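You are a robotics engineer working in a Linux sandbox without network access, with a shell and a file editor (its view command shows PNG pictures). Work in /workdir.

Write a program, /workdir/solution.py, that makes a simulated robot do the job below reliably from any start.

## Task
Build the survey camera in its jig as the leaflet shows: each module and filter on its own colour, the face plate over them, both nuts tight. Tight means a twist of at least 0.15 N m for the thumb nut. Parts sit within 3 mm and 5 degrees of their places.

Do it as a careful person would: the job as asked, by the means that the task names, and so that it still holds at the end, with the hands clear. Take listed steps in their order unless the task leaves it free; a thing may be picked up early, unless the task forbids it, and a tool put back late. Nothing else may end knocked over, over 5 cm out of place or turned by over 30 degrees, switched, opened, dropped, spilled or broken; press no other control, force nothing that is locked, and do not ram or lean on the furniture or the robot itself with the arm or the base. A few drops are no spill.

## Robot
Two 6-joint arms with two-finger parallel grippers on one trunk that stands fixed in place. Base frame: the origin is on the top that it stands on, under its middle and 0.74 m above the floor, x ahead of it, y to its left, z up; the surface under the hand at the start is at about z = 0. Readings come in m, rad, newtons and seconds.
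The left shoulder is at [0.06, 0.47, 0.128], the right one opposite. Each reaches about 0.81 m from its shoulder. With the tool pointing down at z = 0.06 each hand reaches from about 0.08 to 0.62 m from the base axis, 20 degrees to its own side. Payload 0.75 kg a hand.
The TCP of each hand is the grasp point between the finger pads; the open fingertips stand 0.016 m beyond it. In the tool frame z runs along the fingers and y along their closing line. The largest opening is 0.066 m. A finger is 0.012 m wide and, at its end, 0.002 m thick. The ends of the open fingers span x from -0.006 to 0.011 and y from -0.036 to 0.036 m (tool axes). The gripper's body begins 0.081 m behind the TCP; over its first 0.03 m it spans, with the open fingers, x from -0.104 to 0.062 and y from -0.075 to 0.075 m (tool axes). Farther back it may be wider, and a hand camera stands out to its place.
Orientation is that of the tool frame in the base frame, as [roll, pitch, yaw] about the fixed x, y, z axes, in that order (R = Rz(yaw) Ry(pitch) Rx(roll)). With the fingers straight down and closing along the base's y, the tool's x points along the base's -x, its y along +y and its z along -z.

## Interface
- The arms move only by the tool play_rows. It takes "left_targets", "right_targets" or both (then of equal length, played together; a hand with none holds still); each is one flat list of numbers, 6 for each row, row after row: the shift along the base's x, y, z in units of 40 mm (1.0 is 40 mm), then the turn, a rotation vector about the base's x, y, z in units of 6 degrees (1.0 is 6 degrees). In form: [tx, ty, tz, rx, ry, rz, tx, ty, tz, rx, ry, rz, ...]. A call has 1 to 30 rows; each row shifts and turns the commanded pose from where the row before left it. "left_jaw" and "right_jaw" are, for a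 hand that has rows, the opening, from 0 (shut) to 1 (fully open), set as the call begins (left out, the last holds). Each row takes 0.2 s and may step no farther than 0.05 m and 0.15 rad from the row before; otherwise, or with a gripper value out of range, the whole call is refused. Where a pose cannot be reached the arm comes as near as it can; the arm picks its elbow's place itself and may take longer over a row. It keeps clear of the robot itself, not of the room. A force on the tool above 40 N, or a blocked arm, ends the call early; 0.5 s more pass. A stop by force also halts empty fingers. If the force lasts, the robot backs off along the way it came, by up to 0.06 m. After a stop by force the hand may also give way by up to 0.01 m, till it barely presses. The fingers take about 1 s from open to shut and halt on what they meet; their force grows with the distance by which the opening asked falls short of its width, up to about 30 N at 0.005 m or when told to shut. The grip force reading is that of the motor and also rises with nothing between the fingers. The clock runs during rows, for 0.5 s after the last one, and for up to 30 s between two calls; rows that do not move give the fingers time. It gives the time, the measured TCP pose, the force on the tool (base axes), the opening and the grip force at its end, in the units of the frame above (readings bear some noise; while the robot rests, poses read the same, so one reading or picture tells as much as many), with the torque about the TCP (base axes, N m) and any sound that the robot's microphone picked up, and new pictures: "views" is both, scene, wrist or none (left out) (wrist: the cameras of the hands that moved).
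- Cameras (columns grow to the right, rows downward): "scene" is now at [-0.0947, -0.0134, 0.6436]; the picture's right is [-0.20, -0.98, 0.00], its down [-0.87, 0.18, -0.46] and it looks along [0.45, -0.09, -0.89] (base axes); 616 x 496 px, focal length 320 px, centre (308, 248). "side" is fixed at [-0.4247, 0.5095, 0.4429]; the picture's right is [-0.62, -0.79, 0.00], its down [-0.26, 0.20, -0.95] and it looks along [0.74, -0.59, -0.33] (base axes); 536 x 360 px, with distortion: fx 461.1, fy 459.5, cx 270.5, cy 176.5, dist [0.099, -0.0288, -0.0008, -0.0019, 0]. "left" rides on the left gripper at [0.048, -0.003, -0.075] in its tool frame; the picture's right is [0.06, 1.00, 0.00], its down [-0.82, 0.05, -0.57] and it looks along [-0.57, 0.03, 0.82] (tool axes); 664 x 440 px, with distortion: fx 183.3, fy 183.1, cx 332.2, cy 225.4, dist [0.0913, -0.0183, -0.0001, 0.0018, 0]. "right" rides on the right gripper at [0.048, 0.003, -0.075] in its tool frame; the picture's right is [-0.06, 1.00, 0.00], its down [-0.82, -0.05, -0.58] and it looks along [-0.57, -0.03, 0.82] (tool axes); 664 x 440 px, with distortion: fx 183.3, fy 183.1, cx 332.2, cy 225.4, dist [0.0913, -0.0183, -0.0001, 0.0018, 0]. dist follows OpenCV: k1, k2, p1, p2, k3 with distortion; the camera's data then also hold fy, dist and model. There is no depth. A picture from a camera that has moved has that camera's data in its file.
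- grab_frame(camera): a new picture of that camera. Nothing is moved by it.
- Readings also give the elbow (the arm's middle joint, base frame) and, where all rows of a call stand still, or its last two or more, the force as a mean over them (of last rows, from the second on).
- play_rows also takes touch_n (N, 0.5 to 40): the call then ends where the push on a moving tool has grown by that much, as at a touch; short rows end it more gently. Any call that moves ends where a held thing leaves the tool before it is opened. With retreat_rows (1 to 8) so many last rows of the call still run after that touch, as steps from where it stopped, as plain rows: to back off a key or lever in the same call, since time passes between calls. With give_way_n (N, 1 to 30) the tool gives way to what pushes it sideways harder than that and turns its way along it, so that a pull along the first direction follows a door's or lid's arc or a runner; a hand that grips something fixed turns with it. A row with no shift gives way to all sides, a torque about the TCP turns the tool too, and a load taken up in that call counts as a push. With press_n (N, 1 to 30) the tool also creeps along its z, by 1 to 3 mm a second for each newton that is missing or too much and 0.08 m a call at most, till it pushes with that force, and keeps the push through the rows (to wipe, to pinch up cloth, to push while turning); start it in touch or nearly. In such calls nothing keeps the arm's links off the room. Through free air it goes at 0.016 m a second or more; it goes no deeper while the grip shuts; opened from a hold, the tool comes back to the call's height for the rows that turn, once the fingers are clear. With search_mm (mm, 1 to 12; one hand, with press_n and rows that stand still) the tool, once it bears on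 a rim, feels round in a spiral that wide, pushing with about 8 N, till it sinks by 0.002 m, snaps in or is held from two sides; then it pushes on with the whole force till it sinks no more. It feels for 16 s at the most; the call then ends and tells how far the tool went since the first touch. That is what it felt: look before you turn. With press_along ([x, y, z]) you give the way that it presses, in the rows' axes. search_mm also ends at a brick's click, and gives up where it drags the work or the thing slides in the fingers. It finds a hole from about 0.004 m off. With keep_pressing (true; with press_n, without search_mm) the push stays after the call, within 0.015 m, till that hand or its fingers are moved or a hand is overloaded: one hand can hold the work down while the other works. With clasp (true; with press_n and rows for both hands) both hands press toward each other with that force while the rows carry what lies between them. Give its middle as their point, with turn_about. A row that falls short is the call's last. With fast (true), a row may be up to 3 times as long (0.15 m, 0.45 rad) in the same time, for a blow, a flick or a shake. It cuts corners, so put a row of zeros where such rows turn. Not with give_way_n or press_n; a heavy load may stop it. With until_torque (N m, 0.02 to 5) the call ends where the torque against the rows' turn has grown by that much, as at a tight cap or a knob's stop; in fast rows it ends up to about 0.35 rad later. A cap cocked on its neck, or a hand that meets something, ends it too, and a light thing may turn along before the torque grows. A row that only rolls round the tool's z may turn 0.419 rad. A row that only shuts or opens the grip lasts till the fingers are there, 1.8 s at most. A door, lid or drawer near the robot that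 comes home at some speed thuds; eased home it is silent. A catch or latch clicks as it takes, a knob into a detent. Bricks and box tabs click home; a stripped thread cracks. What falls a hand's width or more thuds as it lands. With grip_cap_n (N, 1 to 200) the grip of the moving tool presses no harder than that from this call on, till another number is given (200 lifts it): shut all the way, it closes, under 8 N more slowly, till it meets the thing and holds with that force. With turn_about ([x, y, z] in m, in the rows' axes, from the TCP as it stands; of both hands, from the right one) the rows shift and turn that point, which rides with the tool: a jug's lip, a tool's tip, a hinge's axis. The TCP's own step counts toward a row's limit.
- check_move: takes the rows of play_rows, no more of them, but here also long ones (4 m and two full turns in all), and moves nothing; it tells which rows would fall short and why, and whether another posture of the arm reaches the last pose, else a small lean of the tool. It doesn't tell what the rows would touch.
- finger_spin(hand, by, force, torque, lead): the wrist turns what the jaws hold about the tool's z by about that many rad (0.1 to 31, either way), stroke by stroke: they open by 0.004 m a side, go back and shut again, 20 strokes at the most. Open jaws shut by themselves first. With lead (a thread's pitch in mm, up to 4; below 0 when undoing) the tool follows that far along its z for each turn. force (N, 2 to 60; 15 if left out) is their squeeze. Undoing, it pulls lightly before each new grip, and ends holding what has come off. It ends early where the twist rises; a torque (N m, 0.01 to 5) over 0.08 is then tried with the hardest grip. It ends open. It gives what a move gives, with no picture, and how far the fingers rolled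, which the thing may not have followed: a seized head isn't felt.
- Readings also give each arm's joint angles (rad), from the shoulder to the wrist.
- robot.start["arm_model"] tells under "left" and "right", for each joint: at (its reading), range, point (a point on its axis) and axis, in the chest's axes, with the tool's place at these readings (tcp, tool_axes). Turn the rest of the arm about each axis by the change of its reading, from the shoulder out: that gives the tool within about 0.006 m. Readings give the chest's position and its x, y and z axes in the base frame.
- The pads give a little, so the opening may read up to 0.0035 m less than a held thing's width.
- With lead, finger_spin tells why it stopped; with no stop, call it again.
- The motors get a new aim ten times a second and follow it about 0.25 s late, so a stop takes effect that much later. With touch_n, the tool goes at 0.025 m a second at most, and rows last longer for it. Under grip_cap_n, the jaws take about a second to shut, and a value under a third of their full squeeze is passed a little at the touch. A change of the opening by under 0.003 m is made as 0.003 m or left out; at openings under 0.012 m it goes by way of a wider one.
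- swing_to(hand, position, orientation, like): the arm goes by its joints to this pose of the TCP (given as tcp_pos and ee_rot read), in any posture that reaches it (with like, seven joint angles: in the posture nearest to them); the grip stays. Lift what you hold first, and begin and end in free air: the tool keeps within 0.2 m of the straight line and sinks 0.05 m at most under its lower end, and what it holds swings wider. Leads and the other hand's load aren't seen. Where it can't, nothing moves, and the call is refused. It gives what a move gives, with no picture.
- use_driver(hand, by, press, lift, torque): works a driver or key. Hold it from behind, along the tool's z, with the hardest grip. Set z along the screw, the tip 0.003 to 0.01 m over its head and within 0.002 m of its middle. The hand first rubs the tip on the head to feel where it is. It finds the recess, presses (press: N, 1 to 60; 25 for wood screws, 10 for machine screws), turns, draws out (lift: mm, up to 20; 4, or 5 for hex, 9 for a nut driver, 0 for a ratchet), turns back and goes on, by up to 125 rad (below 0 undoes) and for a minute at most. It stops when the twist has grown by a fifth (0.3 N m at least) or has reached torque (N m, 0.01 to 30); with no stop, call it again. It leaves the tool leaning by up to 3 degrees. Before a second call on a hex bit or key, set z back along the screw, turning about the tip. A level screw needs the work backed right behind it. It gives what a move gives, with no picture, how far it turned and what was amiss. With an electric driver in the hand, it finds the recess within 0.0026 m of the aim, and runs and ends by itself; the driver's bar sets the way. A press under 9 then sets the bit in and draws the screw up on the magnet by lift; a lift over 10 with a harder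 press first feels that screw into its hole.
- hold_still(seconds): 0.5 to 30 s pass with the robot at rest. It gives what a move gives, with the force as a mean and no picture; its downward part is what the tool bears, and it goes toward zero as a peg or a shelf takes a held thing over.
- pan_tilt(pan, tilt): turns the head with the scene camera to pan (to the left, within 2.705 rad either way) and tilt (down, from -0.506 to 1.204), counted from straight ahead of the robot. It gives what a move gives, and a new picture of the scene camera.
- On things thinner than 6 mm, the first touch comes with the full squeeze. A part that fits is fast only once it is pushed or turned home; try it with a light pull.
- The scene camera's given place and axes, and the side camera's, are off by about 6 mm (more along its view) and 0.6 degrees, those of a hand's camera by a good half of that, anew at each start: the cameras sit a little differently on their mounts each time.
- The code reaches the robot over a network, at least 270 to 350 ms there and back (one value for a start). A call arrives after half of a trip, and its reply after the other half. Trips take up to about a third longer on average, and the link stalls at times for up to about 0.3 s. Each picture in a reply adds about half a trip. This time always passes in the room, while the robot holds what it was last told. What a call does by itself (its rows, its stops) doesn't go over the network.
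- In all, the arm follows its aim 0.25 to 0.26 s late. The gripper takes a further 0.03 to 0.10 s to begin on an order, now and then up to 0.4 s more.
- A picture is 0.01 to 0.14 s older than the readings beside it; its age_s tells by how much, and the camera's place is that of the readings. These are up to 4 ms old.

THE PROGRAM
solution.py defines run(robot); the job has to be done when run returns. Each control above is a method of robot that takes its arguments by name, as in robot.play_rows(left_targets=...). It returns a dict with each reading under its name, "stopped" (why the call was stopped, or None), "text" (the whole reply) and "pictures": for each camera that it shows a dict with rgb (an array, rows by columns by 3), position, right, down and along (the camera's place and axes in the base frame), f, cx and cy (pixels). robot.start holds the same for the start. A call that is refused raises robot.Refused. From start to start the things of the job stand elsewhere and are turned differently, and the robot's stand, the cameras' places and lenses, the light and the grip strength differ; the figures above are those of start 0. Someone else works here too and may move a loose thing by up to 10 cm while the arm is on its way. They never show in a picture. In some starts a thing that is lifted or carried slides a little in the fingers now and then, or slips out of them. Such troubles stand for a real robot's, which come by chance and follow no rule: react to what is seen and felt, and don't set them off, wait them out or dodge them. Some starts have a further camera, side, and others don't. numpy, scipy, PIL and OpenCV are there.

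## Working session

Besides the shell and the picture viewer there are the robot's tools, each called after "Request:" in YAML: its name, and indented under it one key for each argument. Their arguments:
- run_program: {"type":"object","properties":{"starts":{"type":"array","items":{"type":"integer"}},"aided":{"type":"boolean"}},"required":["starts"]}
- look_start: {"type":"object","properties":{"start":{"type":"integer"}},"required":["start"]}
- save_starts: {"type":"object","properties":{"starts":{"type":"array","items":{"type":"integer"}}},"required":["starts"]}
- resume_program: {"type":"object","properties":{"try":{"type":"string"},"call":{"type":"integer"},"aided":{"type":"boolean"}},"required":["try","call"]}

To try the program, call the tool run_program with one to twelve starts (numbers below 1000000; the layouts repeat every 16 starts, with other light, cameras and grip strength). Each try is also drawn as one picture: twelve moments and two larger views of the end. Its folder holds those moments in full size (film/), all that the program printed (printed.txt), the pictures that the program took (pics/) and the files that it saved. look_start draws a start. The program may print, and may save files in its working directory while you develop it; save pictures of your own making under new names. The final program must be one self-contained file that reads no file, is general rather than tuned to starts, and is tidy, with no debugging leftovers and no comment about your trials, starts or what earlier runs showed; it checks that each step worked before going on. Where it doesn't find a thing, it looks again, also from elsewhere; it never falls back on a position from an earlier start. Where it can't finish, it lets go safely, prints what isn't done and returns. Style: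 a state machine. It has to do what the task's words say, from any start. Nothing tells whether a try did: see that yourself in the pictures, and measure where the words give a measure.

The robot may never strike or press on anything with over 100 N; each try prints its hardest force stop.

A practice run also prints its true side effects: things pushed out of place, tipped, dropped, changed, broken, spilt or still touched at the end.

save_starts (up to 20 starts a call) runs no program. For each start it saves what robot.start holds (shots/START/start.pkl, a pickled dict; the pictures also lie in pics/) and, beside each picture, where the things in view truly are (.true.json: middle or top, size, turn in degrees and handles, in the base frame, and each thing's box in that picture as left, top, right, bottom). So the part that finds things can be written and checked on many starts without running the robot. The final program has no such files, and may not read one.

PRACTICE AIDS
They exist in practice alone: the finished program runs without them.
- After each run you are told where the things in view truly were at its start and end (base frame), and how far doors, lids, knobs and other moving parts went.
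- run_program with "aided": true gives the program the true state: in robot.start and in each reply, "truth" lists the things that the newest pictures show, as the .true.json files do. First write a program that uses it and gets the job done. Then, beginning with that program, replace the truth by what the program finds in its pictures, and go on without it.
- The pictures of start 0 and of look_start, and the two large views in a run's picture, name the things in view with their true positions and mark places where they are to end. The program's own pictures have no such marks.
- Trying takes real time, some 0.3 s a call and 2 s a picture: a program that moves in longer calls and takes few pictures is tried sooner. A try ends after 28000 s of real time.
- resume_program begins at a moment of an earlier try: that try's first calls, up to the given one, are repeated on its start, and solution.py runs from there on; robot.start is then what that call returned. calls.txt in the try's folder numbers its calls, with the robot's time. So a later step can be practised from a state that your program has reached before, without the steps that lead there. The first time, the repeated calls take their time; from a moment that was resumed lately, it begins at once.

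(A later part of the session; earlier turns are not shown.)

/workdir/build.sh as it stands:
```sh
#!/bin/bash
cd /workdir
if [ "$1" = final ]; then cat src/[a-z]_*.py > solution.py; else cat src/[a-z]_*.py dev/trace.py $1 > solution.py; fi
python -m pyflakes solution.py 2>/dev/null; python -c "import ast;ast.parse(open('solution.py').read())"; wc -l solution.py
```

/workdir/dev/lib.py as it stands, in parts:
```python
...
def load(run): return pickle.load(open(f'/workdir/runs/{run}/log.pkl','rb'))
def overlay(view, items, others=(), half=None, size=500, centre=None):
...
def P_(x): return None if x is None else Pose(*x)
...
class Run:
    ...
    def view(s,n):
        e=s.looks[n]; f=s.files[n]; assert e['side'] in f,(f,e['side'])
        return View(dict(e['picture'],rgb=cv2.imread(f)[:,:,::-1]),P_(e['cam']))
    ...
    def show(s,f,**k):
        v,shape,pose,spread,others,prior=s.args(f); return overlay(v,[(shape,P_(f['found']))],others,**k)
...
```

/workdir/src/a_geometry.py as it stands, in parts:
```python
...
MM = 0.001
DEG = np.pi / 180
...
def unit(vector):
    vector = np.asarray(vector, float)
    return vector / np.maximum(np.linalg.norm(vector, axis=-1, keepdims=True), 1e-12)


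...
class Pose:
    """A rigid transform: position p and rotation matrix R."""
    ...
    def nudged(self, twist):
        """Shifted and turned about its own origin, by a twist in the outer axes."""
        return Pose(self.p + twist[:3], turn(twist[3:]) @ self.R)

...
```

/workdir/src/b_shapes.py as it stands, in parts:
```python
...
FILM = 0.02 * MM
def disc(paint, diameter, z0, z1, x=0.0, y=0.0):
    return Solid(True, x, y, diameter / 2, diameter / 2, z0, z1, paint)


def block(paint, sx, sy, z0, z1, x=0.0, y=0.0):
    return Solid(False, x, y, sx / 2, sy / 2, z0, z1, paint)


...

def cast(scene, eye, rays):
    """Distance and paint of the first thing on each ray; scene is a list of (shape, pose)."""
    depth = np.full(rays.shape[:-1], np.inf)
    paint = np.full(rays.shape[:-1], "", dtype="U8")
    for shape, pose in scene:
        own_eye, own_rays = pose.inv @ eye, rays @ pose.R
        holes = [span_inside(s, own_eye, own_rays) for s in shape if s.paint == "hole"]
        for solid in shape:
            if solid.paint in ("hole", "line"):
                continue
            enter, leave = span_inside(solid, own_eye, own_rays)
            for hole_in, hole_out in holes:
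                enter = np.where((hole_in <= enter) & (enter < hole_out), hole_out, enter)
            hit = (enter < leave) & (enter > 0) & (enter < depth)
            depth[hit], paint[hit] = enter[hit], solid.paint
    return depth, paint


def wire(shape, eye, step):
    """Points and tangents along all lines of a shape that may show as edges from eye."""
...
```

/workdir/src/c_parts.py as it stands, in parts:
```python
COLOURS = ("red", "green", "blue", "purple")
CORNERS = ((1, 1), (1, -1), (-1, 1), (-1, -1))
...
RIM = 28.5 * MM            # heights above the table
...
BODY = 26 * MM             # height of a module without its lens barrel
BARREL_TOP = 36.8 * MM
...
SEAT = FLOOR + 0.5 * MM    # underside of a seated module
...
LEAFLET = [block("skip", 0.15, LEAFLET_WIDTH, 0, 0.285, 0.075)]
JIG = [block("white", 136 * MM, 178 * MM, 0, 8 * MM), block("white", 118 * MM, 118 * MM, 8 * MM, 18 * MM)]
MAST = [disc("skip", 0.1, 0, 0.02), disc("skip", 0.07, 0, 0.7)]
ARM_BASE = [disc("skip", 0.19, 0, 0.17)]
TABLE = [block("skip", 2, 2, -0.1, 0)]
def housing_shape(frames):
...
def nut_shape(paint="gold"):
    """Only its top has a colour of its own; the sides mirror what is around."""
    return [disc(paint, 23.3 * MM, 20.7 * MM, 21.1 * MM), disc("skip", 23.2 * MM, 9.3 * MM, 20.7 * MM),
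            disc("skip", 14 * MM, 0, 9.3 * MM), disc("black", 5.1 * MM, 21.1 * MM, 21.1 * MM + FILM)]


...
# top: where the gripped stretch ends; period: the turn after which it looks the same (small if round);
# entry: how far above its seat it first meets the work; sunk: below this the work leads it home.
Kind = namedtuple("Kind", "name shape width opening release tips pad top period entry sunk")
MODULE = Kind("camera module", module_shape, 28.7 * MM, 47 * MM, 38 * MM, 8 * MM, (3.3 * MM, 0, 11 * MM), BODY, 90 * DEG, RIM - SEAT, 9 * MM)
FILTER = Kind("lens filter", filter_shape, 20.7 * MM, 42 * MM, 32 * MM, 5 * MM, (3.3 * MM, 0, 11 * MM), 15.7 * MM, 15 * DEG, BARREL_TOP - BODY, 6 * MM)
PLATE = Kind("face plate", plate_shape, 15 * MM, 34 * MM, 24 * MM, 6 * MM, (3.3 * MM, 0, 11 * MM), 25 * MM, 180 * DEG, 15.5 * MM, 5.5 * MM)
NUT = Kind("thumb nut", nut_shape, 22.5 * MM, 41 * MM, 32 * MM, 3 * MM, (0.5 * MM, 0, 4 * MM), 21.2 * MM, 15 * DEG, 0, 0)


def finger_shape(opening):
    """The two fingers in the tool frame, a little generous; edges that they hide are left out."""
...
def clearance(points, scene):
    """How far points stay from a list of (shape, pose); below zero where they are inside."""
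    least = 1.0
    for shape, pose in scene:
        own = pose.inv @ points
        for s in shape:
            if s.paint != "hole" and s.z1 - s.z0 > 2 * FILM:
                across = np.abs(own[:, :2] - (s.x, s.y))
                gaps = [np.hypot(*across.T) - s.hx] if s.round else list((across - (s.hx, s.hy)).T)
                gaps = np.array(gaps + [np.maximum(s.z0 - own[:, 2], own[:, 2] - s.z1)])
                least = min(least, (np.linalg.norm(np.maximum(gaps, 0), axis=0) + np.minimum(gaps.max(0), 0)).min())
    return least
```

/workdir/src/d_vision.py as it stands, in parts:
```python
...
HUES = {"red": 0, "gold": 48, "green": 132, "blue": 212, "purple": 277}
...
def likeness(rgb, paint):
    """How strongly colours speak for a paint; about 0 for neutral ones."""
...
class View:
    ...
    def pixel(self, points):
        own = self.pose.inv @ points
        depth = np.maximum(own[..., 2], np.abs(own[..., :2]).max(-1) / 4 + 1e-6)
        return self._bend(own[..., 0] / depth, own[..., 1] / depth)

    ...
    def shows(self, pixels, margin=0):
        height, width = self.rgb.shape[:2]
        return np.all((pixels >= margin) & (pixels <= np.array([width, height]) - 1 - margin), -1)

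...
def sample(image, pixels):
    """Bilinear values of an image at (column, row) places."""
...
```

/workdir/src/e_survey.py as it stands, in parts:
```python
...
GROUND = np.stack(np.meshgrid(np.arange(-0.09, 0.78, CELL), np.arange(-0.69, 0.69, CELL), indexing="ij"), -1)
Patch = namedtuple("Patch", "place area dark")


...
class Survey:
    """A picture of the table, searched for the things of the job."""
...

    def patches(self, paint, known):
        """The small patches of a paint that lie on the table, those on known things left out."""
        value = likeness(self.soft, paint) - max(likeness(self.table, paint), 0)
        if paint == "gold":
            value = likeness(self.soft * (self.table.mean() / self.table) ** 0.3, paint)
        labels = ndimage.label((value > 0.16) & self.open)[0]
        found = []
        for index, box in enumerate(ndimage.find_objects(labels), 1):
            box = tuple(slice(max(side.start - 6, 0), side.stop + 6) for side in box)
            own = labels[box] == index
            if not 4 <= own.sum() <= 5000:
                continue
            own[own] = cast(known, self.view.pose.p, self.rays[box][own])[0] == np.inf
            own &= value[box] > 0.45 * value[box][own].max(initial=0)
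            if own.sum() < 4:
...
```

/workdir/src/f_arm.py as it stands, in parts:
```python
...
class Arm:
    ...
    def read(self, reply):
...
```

View /workdir/view/a.png

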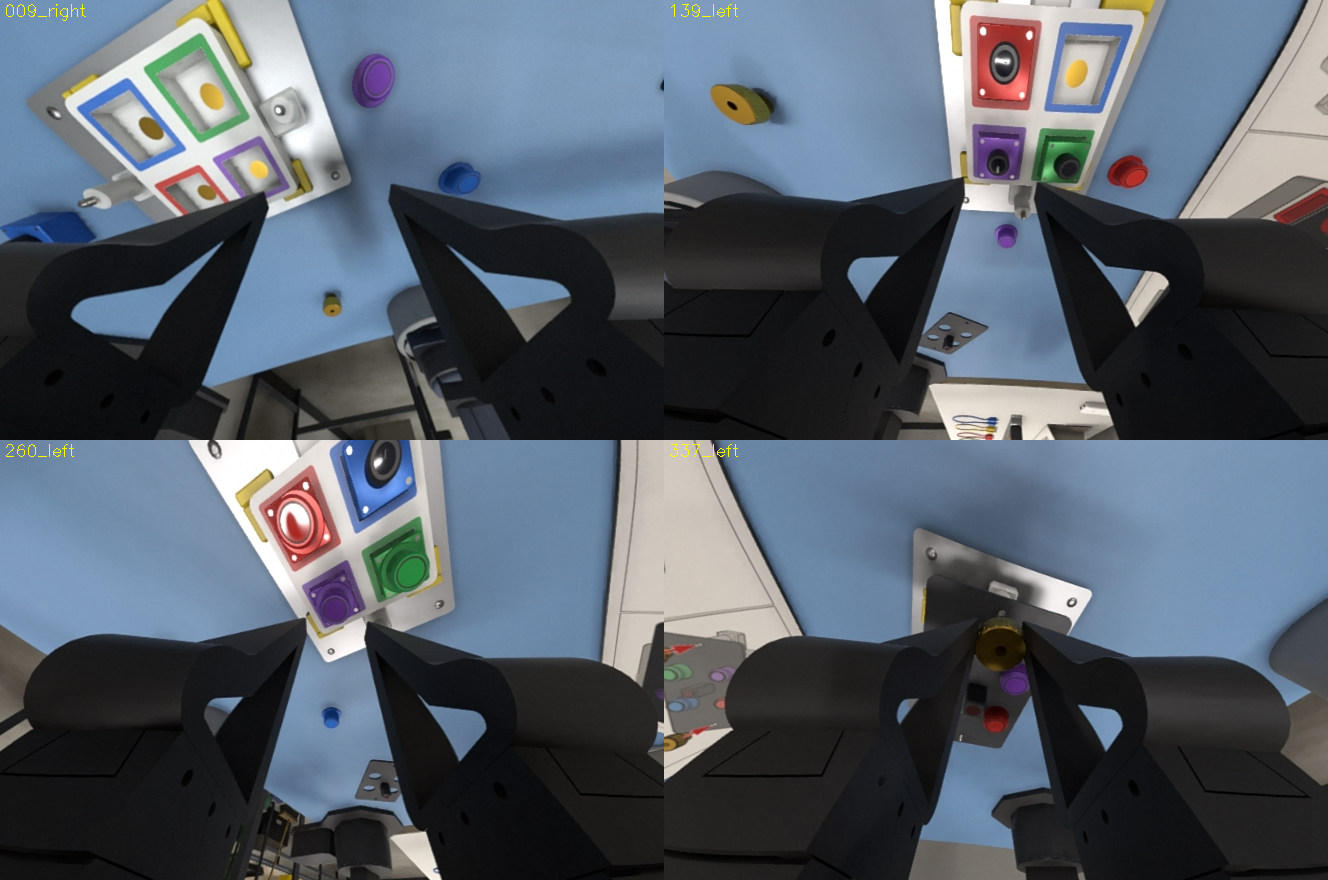

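```bash
cd /workdir && cp -r src /tmp/src_032 && cp -r src dev/src_032_backup && python - <<'EOF'
def sub(path, pairs):
    s=open(path).read()
    for a,b in pairs:
        assert s.count(a)==1,(path,a,s.count(a))
        s=s.replace(a,b)
    open(path,'w').write(s)

sub('src/c_parts.py',[
('''JIG = [block("white", 136 * MM, 178 * MM, 0, 8 * MM), block("white", 118 * MM, 118 * MM, 8 * MM, 18 * MM)]
''','''JIG = [block("white", 136 * MM, 178 * MM, 0, 8 * MM),
       *(block("skip", 34 * MM, 34 * MM, 8 * MM, 18 * MM, i * 42 * MM, j * 42 * MM) for i, j in CORNERS)]
'''),
('''            disc("skip", 14 * MM, 0, 9.3 * MM), disc("black", 5.1 * MM, 21.1 * MM, 21.1 * MM + FILM)]
''','''            disc("skip", 14 * MM, 0, 9.3 * MM), disc("black", 5.1 * MM, -FILM, 0),
            disc("black", 5.1 * MM, 21.1 * MM, 21.1 * MM + FILM)]
'''),
('''# entry: how far above its seat it first meets the work; sunk: below this the work leads it home.
Kind = namedtuple("Kind", "name shape width opening release tips pad top period entry sunk")
MODULE = Kind("camera module", module_shape, 28.7 * MM, 47 * MM, 38 * MM, 8 * MM, (3.3 * MM, 0, 11 * MM), BODY, 90 * DEG, RIM - SEAT, 9 * MM)
FILTER = Kind("lens filter", filter_shape, 20.7 * MM, 42 * MM, 32 * MM, 5 * MM, (3.3 * MM, 0, 11 * MM), 15.7 * MM, 15 * DEG, BARREL_TOP - BODY, 6 * MM)
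PLATE = Kind("face plate", plate_shape, 15 * MM, 34 * MM, 24 * MM, 6 * MM, (3.3 * MM, 0, 11 * MM), 25 * MM, 180 * DEG, 15.5 * MM, 5.5 * MM)
NUT = Kind("thumb nut", nut_shape, 22.5 * MM, 41 * MM, 32 * MM, 3 * MM, (0.5 * MM, 0, 4 * MM), 21.2 * MM, 15 * DEG, 0, 0)
''','''# entry: how far above its seat it first meets the work; sunk: below this the work leads it home;
# waist: the height on its axis at which it is taken when it has fallen.
Kind = namedtuple("Kind", "name shape width opening release tips pad top period entry sunk waist")
PAD = np.array([3.3, 0, 11]) * MM
MODULE = Kind("camera module", module_shape, width=28.7 * MM, opening=47 * MM, release=38 * MM, tips=8 * MM, pad=PAD,
              top=BODY, period=90 * DEG, entry=RIM - SEAT, sunk=9 * MM, waist=14 * MM)
FILTER = Kind("lens filter", filter_shape, width=20.7 * MM, opening=42 * MM, release=32 * MM, tips=5 * MM, pad=PAD,
              top=15.7 * MM, period=15 * DEG, entry=BARREL_TOP - BODY, sunk=6 * MM, waist=10.5 * MM)
PLATE = Kind("face plate", plate_shape, width=15 * MM, opening=34 * MM, release=24 * MM, tips=6 * MM, pad=PAD,
             top=25 * MM, period=180 * DEG, entry=15.5 * MM, sunk=5.5 * MM, waist=15 * MM)
NUT = Kind("thumb nut", nut_shape, width=22.5 * MM, opening=41 * MM, release=32 * MM, tips=3 * MM,
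           pad=np.array([0.5, 0, 4]) * MM, top=21.2 * MM, period=15 * DEG, entry=0, sunk=0, waist=15 * MM)
'''),
('''    least = 1.0
    for shape, pose in scene:
        own = pose.inv @ points
        for s in shape:
            if s.paint != "hole" and s.z1 - s.z0 > 2 * FILM:
                across = np.abs(own[:, :2] - (s.x, s.y))
                gaps = [np.hypot(*across.T) - s.hx] if s.round else list((across - (s.hx, s.hy)).T)
                gaps = np.array(gaps + [np.maximum(s.z0 - own[:, 2], own[:, 2] - s.z1)])
                least = min(least, (np.linalg.norm(np.maximum(gaps, 0), axis=0) + np.minimum(gaps.max(0), 0)).min())
    return least
''','''    least = 1.0
    for shape, pose in scene:
        own = pose.inv @ points
        apart = np.min([distance(s, own) for s in shape if s.paint != "hole" and s.z1 - s.z0 > 2 * FILM], 0)
        least = min(least, np.max([apart] + [-distance(s, own) for s in shape if s.paint == "hole"], 0).min())
    return least
'''),
])
sub('src/b_shapes.py',[
('''def cast(scene, eye, rays):
''','''def distance(solid, points):
    """How far points lie from a solid; below zero inside it."""
    across = np.abs(points[:, :2] - (solid.x, solid.y))
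    gaps = [np.hypot(*across.T) - solid.hx] if solid.round else list((across - (solid.hx, solid.hy)).T)
    gaps = np.array(gaps + [np.maximum(solid.z0 - points[:, 2], points[:, 2] - solid.z1)])
    return np.linalg.norm(np.maximum(gaps, 0), axis=0) + np.minimum(gaps.max(0), 0)


def cast(scene, eye, rays):
'''),
])
sub('src/e_survey.py',[
('''    def patches(self, paint, known):
        """The small patches of a paint that lie on the table, those on known things left out."""
        value = likeness(self.soft, paint) - max(likeness(self.table, paint), 0)
        if paint == "gold":
            value = likeness(self.soft * (self.table.mean() / self.table) ** 0.3, paint)
        labels = ndimage.label((value > 0.16) & self.open)[0]
''','''    def tint(self, paint):
        """How much more of a paint each pixel shows than the table does."""
        if paint == "gold":
            return likeness(self.soft * (self.table.mean() / self.table) ** 0.3, paint)
        return likeness(self.soft, paint) - max(likeness(self.table, paint), 0)

    def patches(self, paint, known):
        """The small patches of a paint that lie on the table, those on known things left out."""
        value = self.tint(paint)
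        labels = ndimage.label((value > TINTED) & self.open)[0]
'''),
('''Patch = namedtuple("Patch", "place area dark")
''','''TINTED = 0.16
Patch = namedtuple("Patch", "place area dark")
'''),
])
open('src/e_survey.py','a').write('''

class Hunt:
    """Pictures of one place from several sides, searched for a part that may lie any way up, even on other things."""

    def __init__(self, surveys, kind, paint, known):
        self.surveys, self.kind, self.known = surveys, kind, known
        self.shape = [s._replace(paint=paint) if s.paint == "skip" else s for s in kind.shape(paint)]
        self.points = wire(self.shape, Z, 5 * MM)[0]
        self.mark = next(s for s in self.shape if s.paint in HUES)
        self.heart = Z * (self.mark.z1 if kind is PLATE else self.points[:, 2].max() * 0.45)
        self.windows = self.supports = None

    def locate(self, near, radius):
        """The place at which all pictures show the part's colour where no known thing has it; or None."""
        across, up = np.arange(-radius, radius, 3 * MM), np.arange(6, 90, 3) * MM
        grid = np.stack(np.meshgrid(near[0] + across, near[1] + across, up), -1).reshape(-1, 3)
        votes = []
        for survey in self.surveys:
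            tinted = (survey.tint(self.mark.paint) > TINTED) & survey.open
            explained = np.zeros_like(tinted)
            explained[tinted] = np.isin(cast(self.known, survey.view.pose.p, survey.rays[tinted])[1], (self.mark.paint, "skip"))
            fresh = tinted & ~ndimage.binary_dilation(explained, iterations=3)
            pixels = survey.view.pixel(grid)
            blur = 5 * MM * survey.view.focal[0] / np.linalg.norm(near - survey.view.pose.p)
            votes.append(sample(ndimage.gaussian_filter(fresh * 1.0, blur), pixels) * survey.view.shows(pixels))
        votes = np.mean(np.sqrt(votes), 0) ** 2
        best = (votes >= 0.85 * votes.max()) & (np.linalg.norm(grid - grid[votes.argmax()], axis=1) < 20 * MM)
        return grid[best].mean(0) if votes.max() > 0.2 else None

    def focus(self, centre):
        """Keeps, of each picture, rays round a place, and what each paint would gain on them over the known things."""
        radius = np.linalg.norm(self.points - self.heart, axis=1).max() + 10 * MM
        steps = np.linspace(-radius, radius, 44)
        self.supports = [(TABLE, Pose())] + [thing for thing in self.known if clearance(centre[None], [thing]) < radius]
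        self.windows = []
        for survey in self.surveys:
            eye, sight = survey.view.pose.p, unit(centre - survey.view.pose.p)
            right = unit(np.cross(sight, survey.view.pose.R[:, 1]))
            rays = unit(centre - eye + steps[:, None, None] * right + steps[:, None] * np.cross(sight, right)).reshape(-1, 3)
            pixels = survey.view.pixel(eye + rays)
            depth, paints = cast(self.known, eye, rays)
            values = {paint: np.clip(sample(survey.tint(paint), pixels) / TINTED - 1, -1, 1)
                      for paint in {s.paint for s in self.shape} & {"black", *HUES}}
            before = sum(value * (paints == paint) for paint, value in values.items())
            counts = (paints != "skip") & survey.view.shows(pixels) & (sample(survey.open * 1.0, pixels) > 0.9)
            self.windows.append((eye, rays, depth, {paint: (value - before) * counts for paint, value in values.items()}))

    def merit(self, pose):
        """How well the part at a pose explains the pictures, and rests on something; and how much of it would show."""
        gain = area = 0
        for eye, rays, behind, gains in self.windows:
            depth, paints = cast([(self.shape, pose)], eye, rays)
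            for paint, values in gains.items():
                shown = values[(paints == paint) & (depth < behind + 3 * MM)]
                gain, area = gain + shown.sum(), area + np.abs(shown).sum()
        adrift = max(0, abs(clearance(pose @ self.points, self.supports)) - 1.5 * MM)
        return gain - area * adrift / (50 * MM), area

    def climb(self, pose, strides):
        """Shifts and turns the part about its heart for as long as its merit grows."""
        lever = np.linalg.norm(self.points - self.heart, axis=1).max()
        moves = np.diag([1, 1, 1] + [1.5 / lever] * 3)
        best, pose = self.merit(pose)[0], pose @ Pose(self.heart)
        for stride in strides:
            for move in moves:
                for way in (stride, -stride):
                    while (merit := self.merit(pose.nudged(move * way) @ Pose(-self.heart))[0]) > best:
                        best, pose = merit, pose.nudged(move * way)
        return best, pose @ Pose(-self.heart)

    def pose(self, centre):
        """The part's pose near a place, or None."""
        self.focus(centre)
        spins = np.arange(0, self.kind.period, 23 * DEG)
        results = []
        for lean in (0, 20) if self.kind is PLATE else range(0, 181, 30):
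            headings = np.linspace(0, 2 * np.pi, max(1, int(16 * np.sin(lean * DEG))), endpoint=False)
            starts = [Pose(centre, Rotation.from_euler("ZYZ", (heading, lean * DEG, spin)).as_matrix()) @ Pose(-self.heart)
                      for heading in headings for spin in spins]
            results.append(self.climb(max(starts, key=self.merit), (2 * MM, MM)))
        best = sorted(results, key=lambda result: -result[0])[:3]
        merit, pose = max((self.climb(pose, (MM, 0.5 * MM, 0.5 * MM)) for _, pose in best), key=lambda result: result[0])
        return pose if merit > 0.6 * self.merit(pose)[1] > 0 else None
''')
EOF
./build.sh && cd dev && cat > t3.py <<'EOF'
from lib import *
import time
cases=pickle.load(open('/tmp/toppled.pkl','rb'))
groups={}
for name,n,t in cases: groups.setdefault((name,t['name'],tuple(t['centre'][:2])),[]).append((n,t))
ims=[]
for (name,what,c),G in groups.items():
    if len(G)<2: continue
    R=Run(name); kind=next(k for k in (MODULE,FILTER,NUT) if k.name in what); paint='gold' if kind is NUT else what.split()[0]
    ns=[n for n,t in G if R.looks[n]['tool'][0][2]>.095][:3]; t=G[0][1]
    if len(ns)<2: continue
    t0=time.time()
    S=[Survey(R.view(n),[(finger_shape(R.looks[n]['width']),P_(R.looks[n]['tool']))]) for n in ns]
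    snap=[e for e in R.L if e['tag']=='state' and e['call']<=R.looks[ns[0]]['call']][-1]['snap']
    known=[(JIG,P_(snap['home'])),(housing_shape(snap['frames']),P_(snap['housing']))]
    kinds=[(k,cc) for k in (MODULE,FILTER) for cc in COLOURS]+[(PLATE,'black'),(NUT,'gold'),(NUT,'gold')]
    for (k,cc),(pose,rough,place) in zip(kinds,snap['parts']):
        if place: known.append((k.shape(cc),P_(snap['housing'])@P_(place)))
    H=Hunt(S,kind,paint,known); ce=H.locate(np.array(t['centre']),.04); t1=time.time()
    p=H.pose(ce) if ce is not None else None
    print(name,what,ns,t['tilt'],'found',None if p is None else (round(p.lean/DEG),np.round((p@(Z*H.points[:,2].max()/2)-t['centre'])*1000,1),np.round(H.merit(p))),f'{t1-t0:.1f} {time.time()-t1:.1f}s')
    if p is not None: ims+=[overlay(s.view,[(H.shape,p)],size=160) for s in S]
while len(ims)%10: ims.append(ims[0]*0)
cv2.imwrite('/workdir/view/top.png',np.vstack([np.hstack(ims[i:i+10]) for i in range(0,len(ims),10)]))
EOF
python t3.py
```

```text
1850 solution.py
033_start83 green camera module [17, 18, 19] 90 found (77, array([5.3, 3.7, 3.9]), array([ 996., 1114.])) 2.5 3.1s
033_start83 blue camera module [25, 26] 90 found (90, array([-1. , -6.1,  0.9]), array([765., 766.])) 1.5 2.0s
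033_start83 purple lens filter [35, 36, 37] 105 found (103, array([-1.2, -7.2, -0.5]), array([886., 895.])) 2.2 1.1s
033_start83 green lens filter [42, 43, 44] 180 found (177, array([ 5.6, -6.3,  0.3]), array([1181., 1182.])) 2.3 1.3s
033_start85 purple camera module [14, 15] 90 found (85, array([ 0.5, -2.6,  1.1]), array([724., 739.])) 1.5 2.2s
033_start85 blue camera module [20, 21, 22] 90 found (90, array([-0.7, -4.3,  1.7]), array([1046., 1076.])) 2.3 3.6s
033_start85 green camera module [31, 32] 90 found (85, array([-1.8, -2.3,  2.1]), array([654., 695.])) 1.5 2.6s
033_start85 thumb nut [61, 62, 63] 180 found (175, array([-2.4, -2.7,  1.5]), array([763., 844.])) 2.3 1.9s
033_start86 blue camera module [17, 18, 19] 90 found (69, array([13.4, -3.8,  6.2]), array([1180., 1291.])) 2.4 3.2s
033_start86 purple camera module [24, 25, 26] 90 found (92, array([10.8, -1.2,  1.3]), array([1041., 1105.])) 2.3 3.4s
033_start86 green camera module [32, 33, 55] 90 found (97, array([11.8, -2.4,  1.6]), array([1039., 1134.])) 2.4 3.4s
028_start56 thumb nut [91, 92, 93] 90 found (94, array([ 6.4, 11. ,  0. ]), array([757., 829.])) 2.6 2.1s
028_start58 thumb nut [81, 82, 83] 90 found (91, array([-3.7, -3.1, -0.4]), array([1139., 1206.])) 2.5 2.2s
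```

View /workdir/view/top.png

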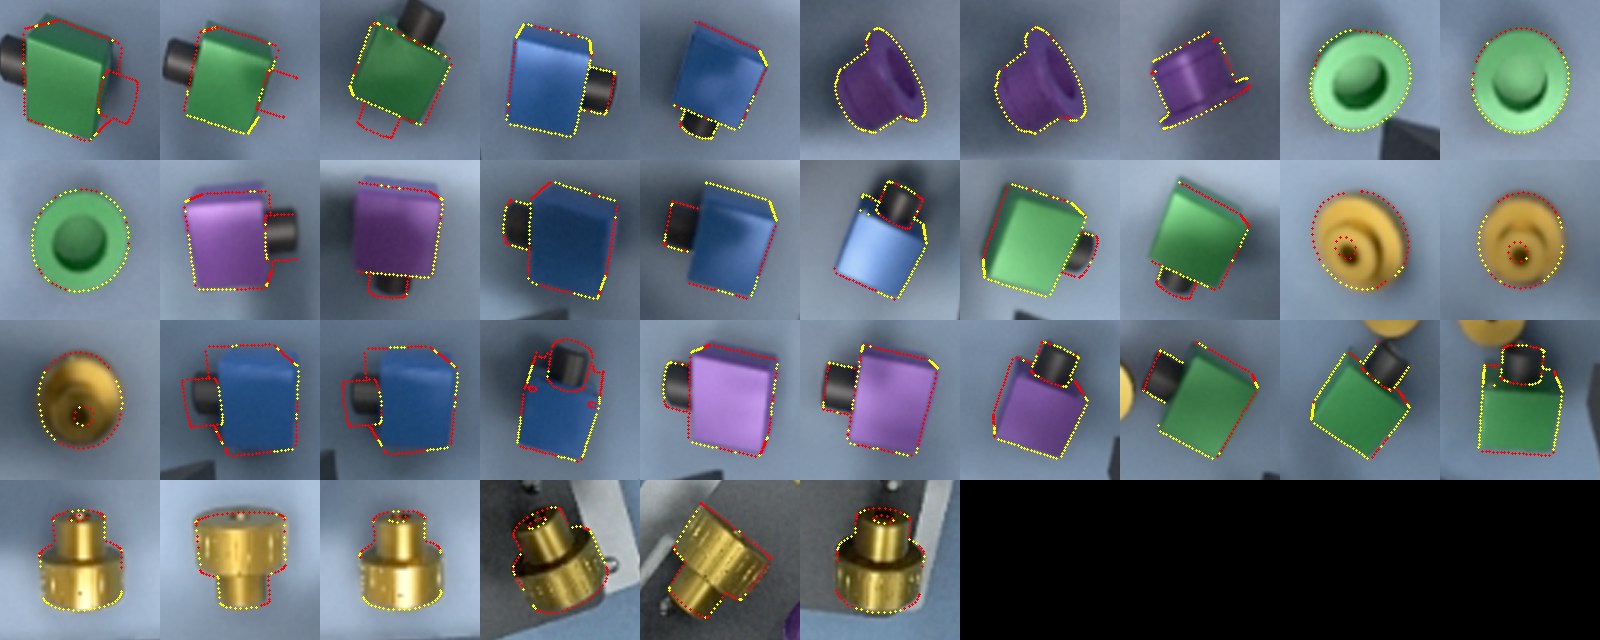

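```bash
cd /workdir && cat > dev/ed.py <<'EOF'
def sub(path, pairs):
    path='/workdir/src/'+path
    s=open(path).read()
    for a,b in pairs:
        assert s.count(a)==1,(path,a,s.count(a))
        s=s.replace(a,b)
    open(path,'w').write(s)
EOF
cd dev && python - <<'EOF'
from ed import sub
sub('e_survey.py',[
('''        self.mark = next(s for s in self.shape if s.paint in HUES)
        self.heart = Z * (self.mark.z1 if kind is PLATE else self.points[:, 2].max() * 0.45)
''','''        marked = [s for s in self.shape if s.paint in HUES]
        self.mark = marked[0].paint              # the colour by which the part is found, and the middle of it
        self.heart = Z * np.average([(s.z0 + s.z1) / 2 for s in marked], weights=[s.hx ** 2 * (s.z1 - s.z0) for s in marked])
'''),
('(survey.tint(self.mark.paint) > TINTED)','(survey.tint(self.mark) > TINTED)'),
('(self.mark.paint, "skip")','(self.mark, "skip")'),
('''            values = {paint: np.clip(sample(survey.tint(paint), pixels) / TINTED - 1, -1, 1)
                      for paint in {s.paint for s in self.shape} & {"black", *HUES}}
            before = sum(value * (paints == paint) for paint, value in values.items())
            counts = (paints != "skip") & survey.view.shows(pixels) & (sample(survey.open * 1.0, pixels) > 0.9)
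''','''            counts = (paints != "skip") & survey.view.shows(pixels) & (sample(survey.open * 1.0, pixels) > 0.9)
            tints = {paint: sample(survey.tint(paint), pixels) for paint in {s.paint for s in self.shape} & {"black", *HUES}}
            values = {paint: np.clip(tint / max(TINTED, 0.4 * np.percentile(tint * counts, 99)) - 1, -1, 1) for paint, tint in tints.items()}
            before = sum(value * (paints == paint) for paint, value in values.items())
'''),
('''            results.append(self.climb(max(starts, key=self.merit), (2 * MM, MM)))
''','''            results += [self.climb(start, (2 * MM, MM)) for start in sorted(starts, key=self.merit)[-3:]]
'''),
])
EOF
python t3.py
```

```text
033_start83 green camera module [17, 18, 19] 90 found (91, array([-1.2, -7.3,  0.9]), array([ 975., 1085.])) 2.6 6.0s
033_start83 blue camera module [25, 26] 90 found (88, array([-1., -6.,  1.]), array([649., 660.])) 1.6 4.2s
033_start83 purple lens filter [35, 36, 37] 105 found (103, array([-1.1, -7.1, -1. ]), array([765., 792.])) 2.3 2.1s
033_start83 green lens filter [42, 43, 44] 180 found (175, array([ 5.7, -6.3, -0.3]), array([654., 692.])) 2.4 2.2s
033_start85 purple camera module [14, 15] 90 found (85, array([ 0.1, -2.5,  1.4]), array([671., 696.])) 1.5 4.0s
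033_start85 blue camera module [20, 21, 22] 90 found (89, array([-0.2, -4.1,  1.3]), array([947., 994.])) 2.3 6.5s
033_start85 green camera module [31, 32] 90 found (81, array([-1.9, -2.4,  2.8]), array([592., 655.])) 1.6 4.4s
033_start85 thumb nut [61, 62, 63] 180 found (179, array([-1.5, -2.6, -0.2]), array([633., 806.])) 2.3 3.6s
033_start86 blue camera module [17, 18, 19] 90 found (90, array([11.3, -2.5,  1. ]), array([1111., 1124.])) 2.5 5.7s
033_start86 purple camera module [24, 25, 26] 90 found (93, array([11.2, -1.2,  1.6]), array([1010., 1097.])) 2.3 6.2s
033_start86 green camera module [32, 33, 55] 90 found (97, array([11.9, -1.9,  0.1]), array([ 953., 1086.])) 2.4 6.6s
028_start56 thumb nut [91, 92, 93] 90 found (91, array([ 4.8, 13.9,  0.6]), array([512., 676.])) 2.4 3.5s
028_start58 thumb nut [81, 82, 83] 90 found (87, array([-3.8, -3.3, -0.5]), array([1340., 1621.])) 2.4 3.6s
```

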